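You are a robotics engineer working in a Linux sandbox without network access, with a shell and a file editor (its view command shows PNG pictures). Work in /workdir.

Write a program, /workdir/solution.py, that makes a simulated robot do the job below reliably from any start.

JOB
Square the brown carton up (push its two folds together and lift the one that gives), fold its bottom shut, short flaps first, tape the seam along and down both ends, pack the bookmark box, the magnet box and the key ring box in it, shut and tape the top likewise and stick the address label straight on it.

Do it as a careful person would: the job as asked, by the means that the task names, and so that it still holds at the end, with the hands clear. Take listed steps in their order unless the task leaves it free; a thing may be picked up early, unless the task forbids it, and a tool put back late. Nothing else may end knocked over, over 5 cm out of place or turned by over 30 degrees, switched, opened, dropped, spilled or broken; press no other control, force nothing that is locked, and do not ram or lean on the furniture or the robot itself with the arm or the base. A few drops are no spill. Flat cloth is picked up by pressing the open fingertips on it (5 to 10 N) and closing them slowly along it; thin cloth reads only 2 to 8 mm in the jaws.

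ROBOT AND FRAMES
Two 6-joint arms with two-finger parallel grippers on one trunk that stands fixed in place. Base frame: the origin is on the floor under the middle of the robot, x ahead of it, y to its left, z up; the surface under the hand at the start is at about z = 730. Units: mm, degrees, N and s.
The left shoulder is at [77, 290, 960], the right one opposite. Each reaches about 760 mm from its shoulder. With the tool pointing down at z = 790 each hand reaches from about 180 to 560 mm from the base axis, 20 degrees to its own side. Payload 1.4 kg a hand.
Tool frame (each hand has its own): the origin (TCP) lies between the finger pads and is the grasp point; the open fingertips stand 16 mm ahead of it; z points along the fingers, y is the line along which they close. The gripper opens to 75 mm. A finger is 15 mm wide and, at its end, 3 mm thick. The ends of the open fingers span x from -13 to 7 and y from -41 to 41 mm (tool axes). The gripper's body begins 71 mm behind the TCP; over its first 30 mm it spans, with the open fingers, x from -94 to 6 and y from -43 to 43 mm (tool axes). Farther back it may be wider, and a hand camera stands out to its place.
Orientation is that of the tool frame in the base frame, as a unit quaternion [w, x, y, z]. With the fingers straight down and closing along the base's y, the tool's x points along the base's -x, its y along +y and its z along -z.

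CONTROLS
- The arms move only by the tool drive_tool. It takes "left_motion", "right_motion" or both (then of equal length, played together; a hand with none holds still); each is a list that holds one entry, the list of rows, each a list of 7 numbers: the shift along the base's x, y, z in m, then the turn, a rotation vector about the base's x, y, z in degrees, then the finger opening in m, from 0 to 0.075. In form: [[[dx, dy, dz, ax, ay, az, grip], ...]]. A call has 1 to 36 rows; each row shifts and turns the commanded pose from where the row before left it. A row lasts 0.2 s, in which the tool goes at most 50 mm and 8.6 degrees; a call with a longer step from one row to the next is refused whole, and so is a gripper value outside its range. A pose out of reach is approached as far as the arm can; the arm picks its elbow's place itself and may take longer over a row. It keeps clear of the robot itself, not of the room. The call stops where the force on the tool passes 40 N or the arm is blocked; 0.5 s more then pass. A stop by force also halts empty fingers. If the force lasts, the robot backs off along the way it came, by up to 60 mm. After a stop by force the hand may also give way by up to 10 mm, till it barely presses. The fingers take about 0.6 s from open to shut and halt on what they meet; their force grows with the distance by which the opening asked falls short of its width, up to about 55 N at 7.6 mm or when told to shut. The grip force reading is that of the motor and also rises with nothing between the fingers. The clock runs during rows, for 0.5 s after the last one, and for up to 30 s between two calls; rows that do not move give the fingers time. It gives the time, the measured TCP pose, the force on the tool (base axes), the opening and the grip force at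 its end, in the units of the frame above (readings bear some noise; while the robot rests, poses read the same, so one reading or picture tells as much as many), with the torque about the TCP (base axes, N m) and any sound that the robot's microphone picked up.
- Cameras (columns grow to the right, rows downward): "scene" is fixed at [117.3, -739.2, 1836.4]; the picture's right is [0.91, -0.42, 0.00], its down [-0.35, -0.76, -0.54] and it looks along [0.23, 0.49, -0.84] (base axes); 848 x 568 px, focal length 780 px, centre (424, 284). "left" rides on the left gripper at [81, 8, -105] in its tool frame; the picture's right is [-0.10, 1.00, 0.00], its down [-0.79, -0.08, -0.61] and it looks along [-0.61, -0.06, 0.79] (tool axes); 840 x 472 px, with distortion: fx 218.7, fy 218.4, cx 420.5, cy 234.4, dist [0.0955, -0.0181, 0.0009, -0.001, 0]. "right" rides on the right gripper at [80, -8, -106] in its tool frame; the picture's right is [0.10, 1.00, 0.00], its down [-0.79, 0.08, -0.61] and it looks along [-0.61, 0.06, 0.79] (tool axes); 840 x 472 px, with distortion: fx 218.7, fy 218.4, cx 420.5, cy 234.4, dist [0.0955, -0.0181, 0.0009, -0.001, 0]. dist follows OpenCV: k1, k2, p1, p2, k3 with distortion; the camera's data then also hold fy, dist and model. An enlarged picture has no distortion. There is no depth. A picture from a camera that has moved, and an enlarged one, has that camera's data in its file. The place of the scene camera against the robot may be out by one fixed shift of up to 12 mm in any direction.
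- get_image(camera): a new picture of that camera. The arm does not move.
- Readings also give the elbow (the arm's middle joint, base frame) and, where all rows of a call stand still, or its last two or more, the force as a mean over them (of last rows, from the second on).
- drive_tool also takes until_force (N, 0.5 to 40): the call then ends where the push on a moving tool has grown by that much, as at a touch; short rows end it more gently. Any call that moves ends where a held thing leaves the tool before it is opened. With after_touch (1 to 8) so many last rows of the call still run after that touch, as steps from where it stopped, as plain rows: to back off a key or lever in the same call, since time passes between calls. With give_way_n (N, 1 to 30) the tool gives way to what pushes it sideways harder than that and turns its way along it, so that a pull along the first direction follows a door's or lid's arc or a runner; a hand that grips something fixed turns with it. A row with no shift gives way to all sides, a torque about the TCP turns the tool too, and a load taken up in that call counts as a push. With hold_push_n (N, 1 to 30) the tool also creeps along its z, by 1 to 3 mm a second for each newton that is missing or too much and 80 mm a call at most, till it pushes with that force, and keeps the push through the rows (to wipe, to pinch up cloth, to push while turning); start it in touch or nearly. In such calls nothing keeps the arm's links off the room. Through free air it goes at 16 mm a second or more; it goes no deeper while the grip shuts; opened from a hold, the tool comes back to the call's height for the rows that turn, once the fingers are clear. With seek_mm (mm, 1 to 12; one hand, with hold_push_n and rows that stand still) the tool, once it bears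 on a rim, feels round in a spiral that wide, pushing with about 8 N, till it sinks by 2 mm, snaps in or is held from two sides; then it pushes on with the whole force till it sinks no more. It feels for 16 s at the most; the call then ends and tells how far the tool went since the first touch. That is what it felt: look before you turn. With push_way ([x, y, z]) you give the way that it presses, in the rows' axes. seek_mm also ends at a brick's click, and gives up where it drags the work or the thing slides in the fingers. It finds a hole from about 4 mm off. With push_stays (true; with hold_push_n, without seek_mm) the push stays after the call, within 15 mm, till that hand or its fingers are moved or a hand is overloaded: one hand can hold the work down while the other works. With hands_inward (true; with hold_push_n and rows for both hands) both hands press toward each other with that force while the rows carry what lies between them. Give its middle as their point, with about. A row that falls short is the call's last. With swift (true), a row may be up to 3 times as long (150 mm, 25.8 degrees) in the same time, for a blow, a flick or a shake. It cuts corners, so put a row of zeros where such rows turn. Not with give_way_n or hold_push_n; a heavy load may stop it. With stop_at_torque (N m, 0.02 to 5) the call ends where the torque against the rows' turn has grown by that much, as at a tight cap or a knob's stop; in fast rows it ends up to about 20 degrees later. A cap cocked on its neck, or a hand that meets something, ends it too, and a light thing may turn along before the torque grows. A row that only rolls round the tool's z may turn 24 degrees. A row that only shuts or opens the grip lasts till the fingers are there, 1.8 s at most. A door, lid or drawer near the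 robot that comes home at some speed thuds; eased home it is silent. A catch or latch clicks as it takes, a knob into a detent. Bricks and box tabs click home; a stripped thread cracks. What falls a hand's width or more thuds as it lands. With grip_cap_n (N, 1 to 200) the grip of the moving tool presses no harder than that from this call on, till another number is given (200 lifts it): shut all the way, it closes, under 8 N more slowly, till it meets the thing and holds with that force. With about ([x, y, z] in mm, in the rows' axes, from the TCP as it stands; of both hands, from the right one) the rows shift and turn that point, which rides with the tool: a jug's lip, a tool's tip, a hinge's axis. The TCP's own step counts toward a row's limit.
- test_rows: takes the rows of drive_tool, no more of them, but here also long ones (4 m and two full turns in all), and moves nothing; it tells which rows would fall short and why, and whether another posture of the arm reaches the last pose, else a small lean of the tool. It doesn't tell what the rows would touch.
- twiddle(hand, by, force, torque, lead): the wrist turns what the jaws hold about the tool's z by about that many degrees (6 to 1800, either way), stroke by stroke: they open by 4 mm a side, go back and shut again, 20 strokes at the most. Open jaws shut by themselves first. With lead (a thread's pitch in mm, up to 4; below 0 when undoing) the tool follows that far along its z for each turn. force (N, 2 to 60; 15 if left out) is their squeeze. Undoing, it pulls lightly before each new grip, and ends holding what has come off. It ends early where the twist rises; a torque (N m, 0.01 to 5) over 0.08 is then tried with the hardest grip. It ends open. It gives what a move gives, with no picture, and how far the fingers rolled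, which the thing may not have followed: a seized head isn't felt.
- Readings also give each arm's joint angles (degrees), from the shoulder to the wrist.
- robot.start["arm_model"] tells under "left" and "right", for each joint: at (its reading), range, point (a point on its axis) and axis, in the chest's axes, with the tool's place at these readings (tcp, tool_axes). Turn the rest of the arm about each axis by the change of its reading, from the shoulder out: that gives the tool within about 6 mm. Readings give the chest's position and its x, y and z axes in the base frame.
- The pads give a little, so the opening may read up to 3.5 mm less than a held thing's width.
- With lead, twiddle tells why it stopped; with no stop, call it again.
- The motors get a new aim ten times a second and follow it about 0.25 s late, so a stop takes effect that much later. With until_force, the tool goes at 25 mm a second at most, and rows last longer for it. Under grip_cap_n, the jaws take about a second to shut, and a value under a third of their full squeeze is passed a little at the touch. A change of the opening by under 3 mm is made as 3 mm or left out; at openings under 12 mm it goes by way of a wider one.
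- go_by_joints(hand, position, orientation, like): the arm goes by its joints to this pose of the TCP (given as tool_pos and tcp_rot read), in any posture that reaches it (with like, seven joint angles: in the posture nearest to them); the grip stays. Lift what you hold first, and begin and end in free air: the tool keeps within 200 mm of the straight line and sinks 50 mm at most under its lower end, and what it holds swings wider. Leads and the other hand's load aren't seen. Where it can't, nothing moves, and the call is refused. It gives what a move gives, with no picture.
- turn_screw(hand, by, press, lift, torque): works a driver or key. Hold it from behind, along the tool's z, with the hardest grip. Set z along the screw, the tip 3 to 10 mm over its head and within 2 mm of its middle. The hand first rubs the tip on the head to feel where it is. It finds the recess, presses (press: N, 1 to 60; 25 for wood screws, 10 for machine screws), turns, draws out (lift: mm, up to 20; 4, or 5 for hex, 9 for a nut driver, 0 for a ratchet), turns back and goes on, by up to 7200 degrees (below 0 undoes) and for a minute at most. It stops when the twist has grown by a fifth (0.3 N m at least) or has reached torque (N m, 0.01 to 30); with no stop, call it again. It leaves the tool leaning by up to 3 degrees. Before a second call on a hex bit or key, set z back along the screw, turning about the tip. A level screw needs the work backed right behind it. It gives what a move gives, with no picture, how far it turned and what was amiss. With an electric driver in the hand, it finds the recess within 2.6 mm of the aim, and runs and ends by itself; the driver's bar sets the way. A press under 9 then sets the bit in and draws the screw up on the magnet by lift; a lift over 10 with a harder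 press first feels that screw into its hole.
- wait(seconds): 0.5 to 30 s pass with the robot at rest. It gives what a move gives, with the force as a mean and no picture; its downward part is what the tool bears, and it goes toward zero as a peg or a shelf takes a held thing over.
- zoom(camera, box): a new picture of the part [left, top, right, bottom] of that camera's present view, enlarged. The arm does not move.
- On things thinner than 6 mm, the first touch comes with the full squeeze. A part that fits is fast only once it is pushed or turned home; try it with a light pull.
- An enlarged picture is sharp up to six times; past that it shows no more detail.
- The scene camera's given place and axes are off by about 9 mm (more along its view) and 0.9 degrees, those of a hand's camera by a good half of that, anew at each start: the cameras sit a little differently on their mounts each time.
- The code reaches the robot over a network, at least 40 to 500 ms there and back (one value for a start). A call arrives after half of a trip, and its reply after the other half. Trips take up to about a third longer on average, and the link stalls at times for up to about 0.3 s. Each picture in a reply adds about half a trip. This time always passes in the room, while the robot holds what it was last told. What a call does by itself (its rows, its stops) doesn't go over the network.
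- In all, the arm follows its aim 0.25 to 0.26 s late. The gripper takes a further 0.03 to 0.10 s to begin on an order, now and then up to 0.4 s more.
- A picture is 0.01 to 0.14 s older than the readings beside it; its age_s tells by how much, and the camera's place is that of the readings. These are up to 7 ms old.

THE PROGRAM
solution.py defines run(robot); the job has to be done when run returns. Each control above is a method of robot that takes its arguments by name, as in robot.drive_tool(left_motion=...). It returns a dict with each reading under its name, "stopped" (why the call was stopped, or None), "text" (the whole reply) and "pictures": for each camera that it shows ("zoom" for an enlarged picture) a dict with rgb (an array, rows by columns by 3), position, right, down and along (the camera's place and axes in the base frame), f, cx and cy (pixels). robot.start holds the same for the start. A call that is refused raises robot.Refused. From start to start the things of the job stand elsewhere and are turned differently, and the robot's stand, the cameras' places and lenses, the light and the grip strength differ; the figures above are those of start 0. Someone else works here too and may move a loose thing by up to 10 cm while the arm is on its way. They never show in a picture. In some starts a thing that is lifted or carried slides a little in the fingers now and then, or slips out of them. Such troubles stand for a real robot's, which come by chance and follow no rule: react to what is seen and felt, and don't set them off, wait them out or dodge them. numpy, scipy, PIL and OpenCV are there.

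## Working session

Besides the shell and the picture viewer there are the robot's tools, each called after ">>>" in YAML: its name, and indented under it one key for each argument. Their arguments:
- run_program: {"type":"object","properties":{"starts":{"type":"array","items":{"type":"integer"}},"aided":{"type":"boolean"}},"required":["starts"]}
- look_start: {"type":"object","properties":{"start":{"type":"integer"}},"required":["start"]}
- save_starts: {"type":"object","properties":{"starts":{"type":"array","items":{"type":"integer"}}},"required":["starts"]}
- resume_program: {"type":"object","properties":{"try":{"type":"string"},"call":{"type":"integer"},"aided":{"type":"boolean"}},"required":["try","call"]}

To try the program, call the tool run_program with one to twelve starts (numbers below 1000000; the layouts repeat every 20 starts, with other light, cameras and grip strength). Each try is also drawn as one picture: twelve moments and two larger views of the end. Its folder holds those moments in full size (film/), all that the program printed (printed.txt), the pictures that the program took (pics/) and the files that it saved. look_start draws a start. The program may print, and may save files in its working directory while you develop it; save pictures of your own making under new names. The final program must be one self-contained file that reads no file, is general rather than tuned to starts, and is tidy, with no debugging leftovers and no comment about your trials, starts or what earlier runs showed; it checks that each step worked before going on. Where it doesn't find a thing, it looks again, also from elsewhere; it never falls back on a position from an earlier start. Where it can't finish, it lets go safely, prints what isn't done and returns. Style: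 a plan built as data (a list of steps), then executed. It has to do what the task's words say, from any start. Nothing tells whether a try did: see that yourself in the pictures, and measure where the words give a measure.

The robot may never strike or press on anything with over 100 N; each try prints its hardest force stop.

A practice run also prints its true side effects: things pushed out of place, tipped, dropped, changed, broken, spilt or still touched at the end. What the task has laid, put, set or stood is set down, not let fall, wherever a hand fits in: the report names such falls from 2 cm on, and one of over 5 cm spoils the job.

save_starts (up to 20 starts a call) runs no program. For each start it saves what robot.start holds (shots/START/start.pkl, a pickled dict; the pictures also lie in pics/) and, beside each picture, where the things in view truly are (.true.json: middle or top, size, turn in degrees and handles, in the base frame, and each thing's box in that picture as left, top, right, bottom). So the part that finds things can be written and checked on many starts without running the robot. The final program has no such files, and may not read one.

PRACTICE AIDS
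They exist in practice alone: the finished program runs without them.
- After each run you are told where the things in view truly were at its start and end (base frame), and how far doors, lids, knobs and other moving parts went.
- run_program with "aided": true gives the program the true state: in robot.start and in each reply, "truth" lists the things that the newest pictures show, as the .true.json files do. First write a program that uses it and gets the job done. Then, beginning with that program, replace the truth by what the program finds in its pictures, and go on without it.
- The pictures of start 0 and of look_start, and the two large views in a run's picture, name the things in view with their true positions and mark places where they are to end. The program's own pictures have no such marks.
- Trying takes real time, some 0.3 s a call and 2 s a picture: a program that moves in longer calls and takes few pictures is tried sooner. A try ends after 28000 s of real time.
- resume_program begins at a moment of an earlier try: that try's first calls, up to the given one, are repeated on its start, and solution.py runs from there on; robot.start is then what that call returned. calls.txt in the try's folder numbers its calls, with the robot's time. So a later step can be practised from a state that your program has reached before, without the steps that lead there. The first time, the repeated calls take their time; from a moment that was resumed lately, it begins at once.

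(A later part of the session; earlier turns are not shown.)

```bash
cd /workdir/fin; cat > c_sight.py <<'E'


# ---------------------------------------------------------------- the hand cameras

class View:
    """A hand camera's picture, with the arms as they stood."""

    def __init__(self, rig, hand):
        picture = rig.robot.get_image(camera=hand)["pictures"][hand]
        self.hand, self.rgb = hand, picture["rgb"]
        self.focal, self.middle = vec(picture["f"], picture["fy"]), vec(picture["cx"], picture["cy"])
        self.distortion = vec(*picture["dist"])
        self.stance = {h: (rig[h].read_joints(), rig[h].gap(), rig[h].held) for h in HANDS}
        self.place(rig)

    def place(self, rig):
        """Works out where the camera was, and how far each of its rays gets before it meets an arm."""
        self.centre, self.rotation = rig[self.hand].model.camera(self.stance[self.hand][0])
        bulk = np.vstack([balls(h, chain(h, q + rig[h].model.error(q)), gap, held)
                          for h, (q, gap, held) in self.stance.items()])
        local, radius = (bulk[:, :3] - self.centre) @ self.rotation, bulk[:, 3]
        distance = np.linalg.norm(local, axis=1)
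        keep = (distance > 2.6 * radius) & (distance > 60)
        local, radius, distance = local[keep], radius[keep] + 4, distance[keep]
        height, width = self.rgb.shape[:2]
        grid = np.stack(np.meshgrid(np.arange(2, width, 4), np.arange(2, height, 4)), -1)
        hit = self.rays(grid).astype("f4") @ unit(local).T.astype("f4") > np.sqrt(1 - (radius / distance) ** 2)
        order = np.argsort(distance)
        self.free_range = np.where(hit.any(-1), distance[order][hit[..., order].argmax(-1)], np.inf)

    def rays(self, pixels):
        """Directions in the camera's own frame."""
        lens = np.array([[self.focal[0], 0, self.middle[0]], [0, self.focal[1], self.middle[1]], [0, 0, 1]])
        flat = cv2.undistortPointsIter(pixels.reshape(-1, 1, 2).astype("f4"), lens, self.distortion, None, None,
                                       (cv2.TERM_CRITERIA_COUNT, 20, 0)).reshape(pixels.shape)
        return unit(np.concatenate([flat, np.ones(pixels.shape[:-1] + (1,))], -1))

    def pixels(self, points):
        local = (points - self.centre) @ self.rotation
        depth = np.maximum(local[..., 2], 1e-3)
        x, y = local[..., 0] / depth, local[..., 1] / depth
        k1, k2, p1, p2, _ = self.distortion
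        r2 = np.minimum(x * x + y * y, 4.5)
        gain = 1 + k1 * r2 + k2 * r2 * r2
        bent = (x * gain + 2 * p1 * x * y + p2 * (r2 + 2 * x * x), y * gain + p1 * (r2 + 2 * y * y) + 2 * p2 * x * y)
        return np.stack(bent, -1) * self.focal + self.middle

    def shows(self, points, pixels=None):
        """Which points are in the picture, with no arm before them."""
        pixels = self.pixels(points) if pixels is None else pixels
        size = self.rgb.shape[1::-1]
        inside = ((pixels > 4) & (pixels < np.subtract(size, 5))).all(-1)
        cell = np.where(inside[..., None], pixels / 4, 0).astype(int)
        return inside & (self.free_range[cell[..., 1], cell[..., 0]] > np.linalg.norm(points - self.centre, axis=-1))

    def sample(self, image, points):
        """An image of this view at a grid of points, and where that is valid."""
        pixels = self.pixels(points).astype("f4")
        values = cv2.remap(image, pixels[..., 0], pixels[..., 1], cv2.INTER_CUBIC, borderMode=cv2.BORDER_REPLICATE)
        return values, self.shows(points, pixels)


Sheet = namedtuple("Sheet", "origin across down size")
Sheet.__doc__ = "A plane seen as an image: the place of its first pixel, a pixel's two steps, width and height."


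def sheet_points(sheet, pixels=None):
    if pixels is None:
        pixels = np.stack(np.meshgrid(*(np.arange(n, dtype="f4") for n in sheet.size)), -1)
    return sheet.origin + pixels[..., :1] * sheet.across + pixels[..., 1:] * sheet.down


def from_above(z, step=1.0, far=850, near=120, left=420, right=-760):
    return Sheet(vec(far, left, z), vec(0, -step, 0), vec(-step, 0, 0),
                 (int((left - right) / step), int((far - near) / step)))


# ---------------------------------------------------------------- calibration

LEAFLET_NORMAL = ry(30)[:, 0]
CALIBRATION_SHEETS = (from_above(TABLE_Z), Sheet(vec(640, 250, TABLE_Z) + 380 * ry(30)[:, 2], vec(0, -1, 0),
                                                 -ry(30)[:, 2], (900, 440)))
# Spreads of: joint offsets, the camera's shift and turn on its mount, the links' flex.
MODEL_SPREAD = vec(2.5, 1, 1, 2.5, 2.5, 2.5, 7, 3, 7, 0.5, 0.5, 0.5, 0.01, 0.03, 0.03, 0.2, 0.2, 0.15)
POSE_SPREAD = vec(0.5, 0.5, 0.5, 0.1, 0.1, 0.1)
LEAFLET_SPREAD = vec(0.5, 0.1, 300)
Marks = namedtuple("Marks", "places looks rays")
Matches = namedtuple("Matches", "first second on_leaflet first_ray second_ray")


def landmarks(view, sheet):
    """Features of a view, described as they look on a plane, so that all views of it agree."""
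    points = sheet_points(sheet)
    grey, valid = view.sample(cv2.cvtColor(view.rgb, cv2.COLOR_RGB2GRAY), points)
    normal = np.cross(sheet.across, sheet.down)
    valid &= abs(np.dot(sheet.origin - view.centre, normal)) > 0.3 * np.linalg.norm(points - view.centre, axis=-1)
    light = np.log(grey.astype("f4") + 8)
    image = np.clip(128 + 130 * (light - cv2.GaussianBlur(light, (0, 0), 25)), 0, 255).astype("u1")
    sift = cv2.SIFT_create(contrastThreshold=0.02)
    found = {k.pt: k for k in sift.detect(image, cv2.erode(valid.astype("u1"), np.ones((9, 9)))) if 2.4 < k.size < 24}
    found = sorted(found.values(), key=lambda k: -k.response)[:900]
    if len(found) < 8:
        return None
    found, looks = sift.compute(image, [cv2.KeyPoint(*k.pt, k.size, 0, k.response, k.octave) for k in found])
    places = np.array([k.pt for k in found]) - 0.25
    rays = unit((sheet_points(sheet, places) - view.centre) @ view.rotation)
    return Marks(places, np.sqrt(looks / (looks.sum(1, keepdims=True) + 1e-6)), rays)


def pair_up(a, b, coplanar):
    likeness = a.looks @ b.looks.T
    i, j = np.arange(len(likeness)), likeness.argmax(1)
    closest, mutual = likeness[i, j], likeness.argmax(0)[j] == i
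    likeness[i, j] = 0
    good = mutual & (1 - closest < 0.72 * (1 - likeness.max(1))) & (np.linalg.norm(a.places - b.places[j], axis=1) < 160)
    i, j = i[good], j[good]
    if coplanar and len(i) >= 12:
        good = cv2.findHomography(a.places[i], b.places[j], cv2.RANSAC, 2.0)[1].ravel() > 0
        i, j = i[good], j[good]
    return (i, j) if len(i) >= (12 if coplanar else 8) else (i[:0], j[:0])


def match_views(views):
    found = []
    for on_leaflet, sheet in enumerate(CALIBRATION_SHEETS):
        marks = [(k, m) for k, m in enumerate(landmarks(view, sheet) for view in views) if m is not None]
        for (first, a), (second, b) in itertools.combinations(marks, 2):
            i, j = pair_up(a, b, on_leaflet)
            found.append((*(np.full(len(i), value) for value in (first, second, on_leaflet)), a.rays[i], b.rays[j]))
    if sum(len(entry[0]) for entry in found) < 500:
        raise Trouble("the cameras see too little to calibrate the arms")
    return Matches(*map(np.concatenate, zip(*found)))


def leaflet_plane(values):
    normal = unit(LEAFLET_NORMAL + (0, values[0], values[1]))
    return normal, np.dot(normal, vec(640 + values[2], -200, TABLE_Z))


def mismatch(matches, first, second, leaflet):
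    """For each match: how far its rays miss each other, and the leaflet's plane (pixels)."""
    a = np.einsum("nij,nj->ni", first[1][matches.first], matches.first_ray)
    b = np.einsum("nij,nj->ni", second[1][matches.second], matches.second_ray)
    start, end = first[0][matches.first], second[0][matches.second]
    across_a, across_b = np.cross(end - start, a), np.cross(end - start, b)
    apart = (across_a * b).sum(1) / np.sqrt(((across_a ** 2).sum(1) + (across_b ** 2).sum(1)) / 2 + 1e-9)
    normal, offset = leaflet_plane(leaflet)
    spot = start + a * ((offset - start @ normal) / np.maximum(a @ normal, 0.05))[:, None]
    off_plane = ((unit(spot - end) - b) * unit(np.cross(across_b, b) + 1e-9)).sum(1) * matches.on_leaflet
    return 218 * np.stack([apart, off_plane], 1)


def adjusted(model, change):
    return replace(model, offsets=model.offsets + change[:6], mount_at=model.mount_at + change[6:9],
                   mount_axes=model.mount_axes @ spin(change[9:12]), flex=model.flex + change[12:])


def nudged(cameras, change):
    change = np.broadcast_to(change, (len(cameras[0]), 6))
    return cameras[0] + change[:, :3], Rotation.from_rotvec(np.radians(change[:, 3:])).as_matrix() @ cameras[1]


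def calibrate(rig, views):
    """Fits both arms' models so that all views agree. Gives points on the leaflet's face."""
    matches, count = match_views(views), len(views)
    nominal = {hand: rig[hand].model for hand in HANDS}
    weights = 1 / np.concatenate([MODEL_SPREAD, MODEL_SPREAD, np.tile(POSE_SPREAD, count), LEAFLET_SPREAD]) ** 2
    values = np.zeros(len(weights))
    columns = np.column_stack([matches.first[:, None] * 6 + range(6), matches.second[:, None] * 6 + range(6),
                               np.tile(6 * count + np.arange(3), (len(matches.first), 1))])
    columns = np.repeat(columns, 2, 0).ravel()
    rows = np.repeat(np.arange(2 * len(matches.first)), 15)

    def cameras_for(changes):
        models = {hand: adjusted(nominal[hand], change) for hand, change in zip(HANDS, changes.reshape(2, 18))}
        return tuple(map(np.array, zip(*(models[v.hand].camera(v.stance[v.hand][0]) for v in views))))

    for round_, scale in enumerate((30, 20, 14, 10, 10, 6, 6, 4, 3, 2, 2, 1.5, 1.5, 1, 1, 0.7, 0.7, 0.5, 0.5, 0.5)):
        plain, leaflet = cameras_for(values[:36]), values[-3:]
        if round_ % 4 == 0:
            effects = [np.column_stack([at - plain[0], turn_of(facing @ plain[1].transpose(0, 2, 1))]).ravel() / 0.01
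                       for at, facing in (cameras_for(values[:36] + step) for step in 0.01 * np.eye(36))]
            link = np.hstack([np.vstack([np.array(effects).T, np.zeros((3, 36))]), np.eye(6 * count + 3)])
        cameras = nudged(plain, values[36:-3].reshape(-1, 6))
        miss, steps = mismatch(matches, cameras, cameras, leaflet), 1e-4 * np.eye(6)
        slopes = [mismatch(matches, nudged(cameras, step), cameras, leaflet) for step in steps]
        slopes += [mismatch(matches, cameras, nudged(cameras, step), leaflet) for step in steps]
        slopes += [mismatch(matches, cameras, cameras, leaflet + step) for step in steps[:3, :3]]
        trust = 1 / (1 + (miss[:, 0] / scale) ** 2)
        trust = np.column_stack([trust, trust * (round_ > 2) / (1 + (miss[:, 1] / scale / (5 if round_ < 8 else 1)) ** 2)])
        trust /= max(0.7, scale / 3)
        slopes = (np.stack(slopes, -1) - miss[..., None]) / 1e-4 * trust[..., None]
        slopes = sparse.csr_matrix((slopes.ravel(), (rows, columns)), shape=(miss.size, len(link)))
        normal = link.T @ (slopes.T @ slopes).toarray() @ link + np.diag(weights)
        values -= np.linalg.solve(normal, link.T @ (slopes.T @ (miss * trust).ravel()) + weights * values)
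    agreeing = (np.abs(miss) < 1).all(1)
    between_arms = np.array([view.hand == LEFT for view in views])
    between_arms = between_arms[matches.first] != between_arms[matches.second]
    if agreeing.mean() < 0.5 or (agreeing & between_arms).sum() < 100:
        raise Trouble("the cameras' views don't agree")
    for hand, change in zip(HANDS, values[:36].reshape(2, 18)):
        rig[hand].model = adjusted(nominal[hand], change)
        rig[hand].aim = rig[hand].here()
    for view in views:
        view.place(rig)
    chosen = agreeing & (matches.on_leaflet > 0)
    start = cameras[0][matches.first[chosen]]
    rays = np.einsum("nij,nj->ni", cameras[1][matches.first[chosen]], matches.first_ray[chosen])
    normal, offset = leaflet_plane(values[-3:])
    return start + rays * ((offset - start @ normal) / (rays @ normal))[:, None]


# ---------------------------------------------------------------- looking at things

CLEAR_SIGHT = ry(-9)[:, 2]  # in the tool frame: the middle of what the camera sees past the fingers


def eye_poses(arm, eye, target, rolls=(0, -30, 30, -60, 60, -90, 90)):
    """Aims that put the camera at the eye, with the target in plain sight."""
    sight = unit(target - eye)
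    behind = SHOULDER[arm.hand] - eye + (0, 0, -150)
    for roll in rolls:
        rotation = axes(sight, behind) @ rz(roll) @ ry(9)
        yield Aim(eye - rotation @ arm.model.mount_at, rotation, 75.0)


def viewpoint(rig, hand, target, eye, other=None):
    """A safe aim for looking at the target from about the eye."""
    solids = rig.solids()
    other = rig[OTHER[hand]].bulk() if other is None else other
    shifts = sorted(itertools.product((0, -50, 50, -100, -160), (0, -60, 60, -130, 130), (0, -50, 50, 100)), key=norm)
    options = (aim for shift in shifts for aim in eye_poses(rig[hand], eye + shift, target))
    aim, ease = best(options, lambda a, floor: min(rig[hand].solve(a)[1] + 20, rig.ease(hand, [a], solids, other, floor)
                                                   if rig[hand].solve(a)[1] < 4 else
                                                   rig.clearance(hand, rig[hand].solve(a)[0], 75, solids, other)), 25)
    if ease < 8:
        raise Trouble(f"the {hand} hand can't look at {target.round()}")
    return aim
E
python3 - <<'E'
s=open('/workdir/fin/c_sight.py').read()
a=s.index("    aim, ease = best(options"); b=s.index("    if ease < 8:")
s=s[:a]+"    aim, ease = best(options, lambda option, floor: rig.ease(hand, [option], solids, other, floor), 25)\n"+s[b:]
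open('/workdir/fin/c_sight.py','w').write(s)
s=open('/workdir/fin/b_rig.py').read()
s=s.replace('''"""The least margin along some aims: degrees to a joint's limit, or mm to anything."""''','''"""The least margin along some aims, in mm to anything; a degree to a joint's limit counts as 3."""''')
s=s.replace("least = min(least, margin if margin > 0 else margin - 200)","least = min(least, 3 * margin if margin > 0 else margin - 200)")
open('/workdir/fin/b_rig.py','w').write(s)
E
cat > /workdir/dev/hook.py <<'E'


# ======================= DEV HOOKS =======================
import pickle, time, base64, zlib, traceback, copy, builtins, sys, types
np.set_printoptions(precision=1, suppress=True, linewidth=200)
_log = open('log.txt', 'w')
def log(*a): builtins.print(*a, file=_log, flush=True)
class Spy:
    def __init__(s, rb):
        s.rb, s.start, s.Refused, s.n, s.truth, s.r, s.pics = rb, rb.start, rb.Refused, 0, {}, rb.start, 0
        s.note(rb.start)
    def note(s, r):
        for t in r.get('truth', []): s.truth[t['name'].replace('brown carton ', '')] = t
    def __getattr__(s, name):
        def call(**k):
            r = getattr(s.rb, name)(**k); s.n += 1; s.note(r)
            if name in ('get_image', 'zoom'): s.pics += 1; return r
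            s.r = r
            extra = [l.split(';')[0][:110] for l in r['text'].split('\n') if l and not l.startswith(('left_', 'right_', 'time_s', 'chest', 'left joints', 'right joints'))]
            f = sys._getframe(1); names = []
            while f:
                if f.f_code.co_name not in ('send', '<lambda>', 'run', '<module>', 'follow') and 'solution' in f.f_code.co_filename: names.append(f'{f.f_code.co_name}:{f.f_lineno}' if f.f_code.co_name not in ('move', 'travel', 'grip', 'settle', 'feel_down') else f.f_code.co_name[0])
                f = f.f_back
            hs = [h for h in HANDS if h + '_motion' in k]
            def true(h):
                q = vec(*r[h + '_joint angles'])[[0, 1, 3, 4, 5, 6]]; p, R = forward(h, q + RIG[0][h].model.error(q)); return p + R @ TIP
            log(f'#{s.n}', '/'.join([n for n in names if len(n) > 1][:1] + [n for n in names if len(n) == 1][-1:]), *[f'{h[0].upper()}{true(h).round().astype(int).tolist()} F{np.round(r[h + "_contact_force"]).astype(int).tolist()} g{r[h + "_finger_gap"]:.0f}'.replace(', ', ',') for h in hs], s.state(), *(['>>'] + extra if extra else []))
            return r
        return call
    def state(s):
        T = s.truth; f = lambda n: (f'{T[n]["now"]:.0f}' if n in T else '?')
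        o = (f'c{np.round(s.carton()[0]).astype(int).tolist()}'.replace(', ', ',') + ' w' + f('left wall') if 'left wall' in T else '') + ''.join(' ' + e[0] + ':' + ','.join(f(f'{a} {e} flap') for a in ('left', 'right', 'front', 'back')) for e in ('bottom', 'top') if 'left wall' in T)
        o = o.replace('-0,', '0,').replace('-0 ', '0 ')
        if o == getattr(s, 'last', None): return ''
        s.last = o; return o
    def carton(s):
        T = s.truth
        if 'right wall' in T: return ((vec(*T['left wall']['centre']) + T['right wall']['centre']) / 2,)
        return (vec(*T['left wall']['centre']),)
RIG = []; SPY = []; _views = open('views.pkl', 'wb')
_rig_init, _view_init = Rig.__init__, View.__init__
def _ri(self, robot): _rig_init(self, robot); RIG[:] = [self]
def _vi(self, rig, hand):
    _view_init(self, rig, hand); self.number = SPY[0].pics
    pickle.dump(dict({k: v for k, v in self.__dict__.items() if k not in ('rgb', 'free_range')}, truth=dict(SPY[0].truth), call=SPY[0].n), _views); _views.flush()
Rig.__init__, View.__init__ = _ri, _vi
class Pk(pickle.Pickler):
    def persistent_id(s, o):
        if isinstance(o, Spy): return 'robot'
        if isinstance(o, View): return 'view'
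        if isinstance(o, type) and globals().get(o.__name__) is o and o.__module__ not in ('builtins', 'numpy'): return 'class ' + o.__name__
class Un(pickle.Unpickler):
    def persistent_load(s, i): return SPY[0] if i == 'robot' else None if i == 'view' else globals()[i[6:]]
def dump(o, name):
    with open(name, 'wb') as f: Pk(f).dump(o)
def undump(b):
    import io
    return Un(io.BytesIO(b)).load()
def spy(robot): SPY[:] = [Spy(robot)]; return SPY[0]
E
cat > /workdir/dev/s1.py <<'E'
Fixed = namedtuple("Fixed", "solids")
Fixed.blocks = lambda self: self.solids
POSES = {
    LEFT: [[43,43,50,55,123,38],[29,35,70,34,52,-52],[19,31,102,-16,20,-9],[50,19,155,-75,110,84],[39,35,62,70,82,-76],[-57,13,134,72,27,3],[20,39,60,75,67,58],[94,1,152,-72,158,-85],[15,-73,146,35,65,62]],
    RIGHT: [[36,42,71,76,156,94],[-35,14,153,-53,30,42],[-21,35,83,66,47,43],[36,39,75,78,122,-21],[-18,7,115,14,38,-100],[32,4,155,-73,121,33],[57,6,151,-42,158,-110],[37,48,45,58,111,38],[32,-54,165,-9,123,44]]}
SURVEY = {LEFT: [((290,230,1090),(360,170,730)), ((420,120,1100),(580,80,760)), ((300,60,1090),(330,-30,730))],
          RIGHT: [((300,-200,1100),(360,-170,730)), ((420,-300,1100),(560,-250,740)), ((300,-470,1090),(380,-520,730))]}
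PARK = {LEFT: Aim(vec(200,500,1040), leaning(50,20), 75.), RIGHT: Aim(vec(200,-500,1040), leaning(-50,20), 75.)}
def run(robot):
    robot = spy(robot); rig = Rig(robot)
    rig.things['unknown'] = Fixed([spanning((100,-900,600),(1000,330,815)), spanning((-400,330,600),(1000,1200,880)), block(vec(490,-200,730)+ry(30)@(60,0,150),ry(30),(60,300,150))])
    views=[]; rig.travel(PARK)
    for hand in HANDS:
        for q in POSES[hand]:
            rig.travel({hand: Aim(*forward(hand, vec(*q)), 75.)}); views.append(View(rig, hand))
        for eye, target in SURVEY[hand]:
            rig.travel({hand: viewpoint(rig, hand, vec(*target), vec(*eye))}); views.append(View(rig, hand))
        rig.travel({hand: PARK[hand]})
    t=time.process_time(); P=calibrate(rig, views); log('cpu',time.process_time()-t,len(P),P.min(0),P.max(0))
    for h in HANDS: m=rig[h].model; log(h,m.offsets,m.mount_at,m.flex*10)
    dump(rig,'rig.pkl')
E
cat > /workdir/dev/bld <<'E'
#!/bin/bash
# bld [dev files...]: final modules (+ hook and dev files) -> solution.py
cd /workdir; if [ $# = 0 ]; then cat fin/[a-z]_*.py > solution.py; else (cat fin/[a-z]_*.py; cd dev; cat hook.py "$@") > solution.py; fi; python3 -m py_compile solution.py
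E
cat > /workdir/dev/dry2 <<'E'
#!/usr/bin/env python3
"""dry2 START: runs solution.py on a kinematic mock"""
import sys,os,traceback,time
sys.path.insert(0,'/workdir/dev')
from lay import *
class Mock:
    class Refused(Exception): pass
    def __init__(s,n):
        s.start=start(n); s.r=dict(s.start,text='',stopped=None); s.r.pop('pictures'); s.pose={h:(np.array(s.r[h+'_tool_pos']),quat2R(s.r[h+'_tcp_rot'])) for h in('left','right')}; s.rows=0
    def put(s,h,p,R):
        q,m=ik(h,p,R); s.pose[h]=p,R; s.r[h+'_tool_pos']=p; s.r[h+'_tcp_rot']=R2quat(R); s.r[h+'_joint angles']=np.insert(q,2,0)
    def drive_tool(s,**k):
        s.r=dict(s.r,stopped=None)
        for h in('left','right'):
            if h+'_motion' not in k: continue
            rows=k[h+'_motion'][0]; p,R=s.pose[h]; assert 0<len(rows)<=36; s.rows+=len(rows)
            if 'until_force' in k: rows=rows[:max(1,len(rows)//2)]; s.r['stopped']="as much as was asked; on the row's line"
            for w in rows:
                assert np.linalg.norm(w[:3])<.0501 and np.linalg.norm(w[3:6])<8.61 and 0<=w[6]<=.075,w
                p=p+np.array(w[:3])*1000; R=rv(w[3:6])@R; s.r[h+'_finger_gap']=w[6]*1000
            s.put(h,p,R)
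        return s.r
    def wait(s,**k): return s.r
    def get_image(s,camera): return dict(pictures=s.start['pictures'])
    def zoom(s,camera,box): return dict(pictures=dict(zoom=s.start['pictures']['scene']))
m=Mock(int(sys.argv[1])); os.makedirs('/tmp/dry',exist_ok=True); os.chdir('/tmp/dry'); t=time.time()
import types; mod=types.ModuleType('solution'); sys.modules['solution']=mod; g=mod.__dict__; g['DRY']=m; exec(compile(open('/workdir/solution.py').read(),'solution.py','exec'),g)
try: g['run'](m); print('dry ok',m.rows,'rows',round(time.time()-t),'s')
except Exception as e: print('DRY FAIL',repr(e)[:300],[(f.name,f.lineno) for f in traceback.extract_tb(e.__traceback__)][1:],m.rows,round(time.time()-t))
E
chmod +x /workdir/dev/bld /workdir/dev/dry2; cd /workdir/dev; ./bld s1.py; ./dry2 3; cut -c1-100 /tmp/dry/log.txt | head -50
```

```text
DRY FAIL Trouble('the cameras see too little to calibrate the arms') [('run', 902), ('calibrate', 753), ('match_views', 719)] 467 17
#1 t L[202,502,1024] F[0,0,0] g75 
#2 t R[202,-502,1024] F[0,0,0] g75 
#3 t L[510,-17,975] F[0,0,0] g75 
#5 t L[509,-44,970] F[0,0,0] g75 
#7 t L[461,-17,957] F[0,0,0] g75 
#9 t L[362,-32,926] F[0,0,0] g75 
#11 t L[437,20,949] F[0,0,0] g75 
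#13 t L[268,319,954] F[0,0,0] g75 
#15 t L[433,49,959] F[0,0,0] g75 
#17 t L[226,0,1044] F[0,0,0] g75 
#19 t L[212,141,1077] F[0,0,0] g75 
#21 t L[364,181,976] F[0,0,0] g75 
#23 t L[523,134,999] F[0,0,0] g75 
#25 t L[368,32,966] F[0,0,0] g75 
#27 t L[202,502,1024] F[0,0,0] g75 
#28 t R[486,-173,927] F[0,0,0] g75 
#30 t R[413,-335,903] F[0,0,0] g75 
#32 t R[457,-294,932] F[0,0,0] g75 
#34 t R[405,-186,915] F[0,0,0] g75 
#36 t R[526,-330,989] F[0,0,0] g75 
#38 t R[461,-134,994] F[0,0,0] g75 
#40 t R[377,-152,992] F[0,0,0] g75 
#42 t R[526,3,943] F[0,0,0] g75 
#44 t R[343,-208,999] F[0,0,0] g75 
#46 t R[320,-134,974] F[0,0,0] g75 
#48 t R[483,-231,991] F[0,0,0] g75 
#50 t R[383,-484,974] F[0,0,0] g75 
#52 t R[202,-502,1024] F[0,0,0] g75 
```

```bash
cd /workdir/dev; cat > off.py <<'E'
"""offline access to the final modules and to recorded runs"""
import sys,os,glob,types,json,pickle
os.makedirs('/tmp/off',exist_ok=True); os.chdir('/tmp/off')
_src=''.join(open(f).read() for f in sorted(glob.glob('/workdir/fin/[a-z]_*.py')))+open('/workdir/dev/hook.py').read()
mod=types.ModuleType('solution'); sys.modules['solution']=mod; exec(compile(_src,'/tmp/off/solution.py','exec'),mod.__dict__); open('/tmp/off/solution.py','w').write(_src)
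globals().update({k:v for k,v in mod.__dict__.items() if not k.startswith('__')})
mod.Fixed=namedtuple('Fixed','solids'); mod.SPY[:]=[None]; mod._log=sys.stdout
def rundir(r): return sorted(glob.glob(f'/workdir/runs/{r}' if '_' in r else f'/workdir/runs/{r}*'))[0] if r else sorted(glob.glob('/workdir/runs/*'),key=os.path.getmtime)[-1]
def obj(r,name): return undump(open(glob.glob(f'{rundir(r)}/{name}*')[0],'rb').read())
def metas(r):
    f=open(rundir(r)+'/views.pkl','rb'); o=[]
    while True:
        try: o.append(pickle.load(f))
        except EOFError: return o
def views_of(r,rig=None,pick=None):
    fs=[f for f in sorted(glob.glob(rundir(r)+'/pics/*.png'),key=lambda f:int(os.path.basename(f).split('_')[0])) if not os.path.basename(f).startswith('000')]
    M=metas(r); o=[]; fs=fs[len(fs)-M[-1]['number']:] if len(fs)>M[-1]['number'] and False else fs
    for k,m in enumerate(M):
        if pick is not None and k not in pick and k-len(M) not in pick: continue
        v=View.__new__(View); v.__dict__.update(m); v.file=fs[m['number']-1]; assert v.hand in v.file,(v.file,v.hand); v.rgb=cv2.imread(v.file)[...,::-1].copy()
        if rig: v.place(rig)
        o.append(v)
    return o
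def save(im,n='a'): cv2.imwrite(f'/workdir/w/{n}.png',np.ascontiguousarray(im[...,::-1]))
def tile(ims,cols):
    ims=list(ims)+[np.zeros_like(ims[0])]*(-len(ims)%cols); return np.vstack([np.hstack(ims[i:i+cols]) for i in range(0,len(ims),cols)])
def true_things(s):
    T={}
    for f in glob.glob(f'/workdir/shots/{s%20}/pics/*.true.json'):
        for t in json.load(open(f))['things']: T[t['name']]=t
    return T
E
cat > k1.py <<'E'
from off import *
import time
for s in(7,11,15):
    D=pickle.load(open(f'/workdir/runs/070_start{s}/cal.pkl','rb')); S=pickle.load(open(f'/workdir/shots/{s}/start.pkl','rb'))
    fs=[f for f in sorted(glob.glob(f'/workdir/runs/070_start{s}/pics/*.png')) if not os.path.basename(f).startswith('000') and ('left' in f or 'right' in f)]
    for part in(0,1):
        class R:
            start=S
            def get_image(self,camera): return dict(pictures={camera:dict(json.load(open(R.f.replace('.png','.json'))),rgb=cv2.imread(R.f)[...,::-1].copy())})
        rig=Rig(R()); V=[]; t=time.time()
        for k,(f,d) in enumerate(zip(fs,D)):
            if not part*12<=k%30<part*12+12: continue
            R.f=f; rig.take_reading(d['r']); v=View.__new__(View); mod._view_init(v,rig,d['h']); V.append(v)
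        t1=time.time(); P=calibrate(rig,V); print(s,part,round(t1-t),round(time.time()-t1),len(P),P.min(0),P.max(0))
        for h in HANDS:
            m=rig[h].model; a=tip_at(vec(400,-80,800),leaning(-30*SIDE[h],20)); print('  ',h,m.offsets,m.mount_at,m.flex*10,rig[h].command(a)[0]-a.tcp)
E
python3 k1.py
```

```text
7 0 1 17 7249 [ 599.1 -480.2  711.9] [828.  161.4 985.6]
   left [ 0.9  0.5 -0.2  0.1 -0.2 -0.7] [  82.8    5.9 -106.2] [0.  0.2 0.1 2.9 6.3 1.1] [7.8 3.6 6.7]
   right [-0.6  1.3 -0.5  2.4  0.9 -1.2] [  86.9   -6.2 -113.7] [0.  0.2 0.3 3.5 3.2 1. ] [ 5.6 12.9 10.4]
7 1 1 17 2435 [ 590.7 -480.1  709. ] [827.4 189.8 984.1]
   left [ 0.9  0.7  0.2 -0.2 -0.4 -0.5] [  82.3    5.9 -107.6] [0.  0.2 0.1 1.2 6.1 1.1] [8.9 3.6 9.3]
   right [-0.6  1.   0.   2.2  0.7 -1.2] [  86.5   -6.1 -113.4] [0.  0.2 0.3 2.4 6.3 1. ] [ 7.4 13.6 10.9]
11 0 1 17 5539 [ 746.2 -701.   685.5] [942.3 203.5 992.7]
   left [-3.5  0.4 -0.   3.5 -3.1  0.8] [  81.8    5.6 -111. ] [0.  0.3 0.3 3.4 4.8 1.3] [ -5.1 -27.6  10.5]
   right [ 2.2 -0.3  0.1 -2.8 -0.5 -4. ] [  80.1   -7.  -118. ] [0.  0.5 0.4 2.  3.4 1.2] [ -0.5 -16.6   0.2]
11 1 1 17 1887 [ 759.6 -464.8  716.6] [946.9 223.5 988.3]
   left [-3.6  0.6 -0.   3.6 -3.2  0.8] [  81.4    5.7 -111. ] [0.  0.2 0.3 2.1 6.4 1.1] [ -5.3 -28.2  11.5]
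   right [ 2.3 -0.5  0.2 -2.6 -0.5 -4. ] [  79.3   -6.8 -116.5] [0.  0.5 0.2 3.5 5.  1.1] [  0.6 -16.2  -0.4]
15 0 1 16 5352 [ 754.7 -570.7  723.5] [ 920.  -141.1  988.9]
   left [ 2.  -0.6 -0.2 -2.8 -0.7  0.6] [ 73.8   3.7 -98.2] [0.  0.5 0.2 2.8 4.7 1.2] [ 6.4 22.3 -1.6]
   right [-2.3 -0.  -0.2  2.7 -0.2  0.5] [  71.    -8.6 -100.4] [0.  0.4 0.5 2.7 4.1 1.2] [ 2.3 20.   5. ]
15 1 1 16 1075 [ 707.3 -852.4  665.7] [922.9 174.  986.1]
   left [ 2.1 -0.  -0.8 -2.5 -0.8  0.6] [ 74.4   4.6 -98.2] [0.  0.4 0.1 2.4 5.  1. ] [ 6.6 24.  -0.8]
   right [-2.5  0.2 -0.2  2.9 -0.2  0.4] [  70.4   -8.9 -100.9] [0.  0.4 0.2 1.7 5.4 1. ] [ 1.4 21.7  5.9]
```

```bash
cd /workdir/dev; sed -i 's/vec(0, 0.04, 0.03, 0.3, 0.3, 0.1)/vec(0, 0.035, 0.03, 0.27, 0.5, 0.1)/' ../fin/a_geometry.py; cat >> s1.py <<'E'
    for a,eye in ((Aim(vec(380,60,930),leaning(-20,20),75.),vec(400,-220,1120)),(Aim(vec(380,60,930),leaning(-20,60,80),0.),vec(330,-220,1100))):
        if abs(robot.start['right_tool_pos'][0]*10)%3<1: break
        rig.travel({LEFT:a}); rig.travel({RIGHT:viewpoint(rig,RIGHT,vec(300,110,1080),eye)}); View(rig,RIGHT)
E
./bld s1.py
```

```text
(no output)
```

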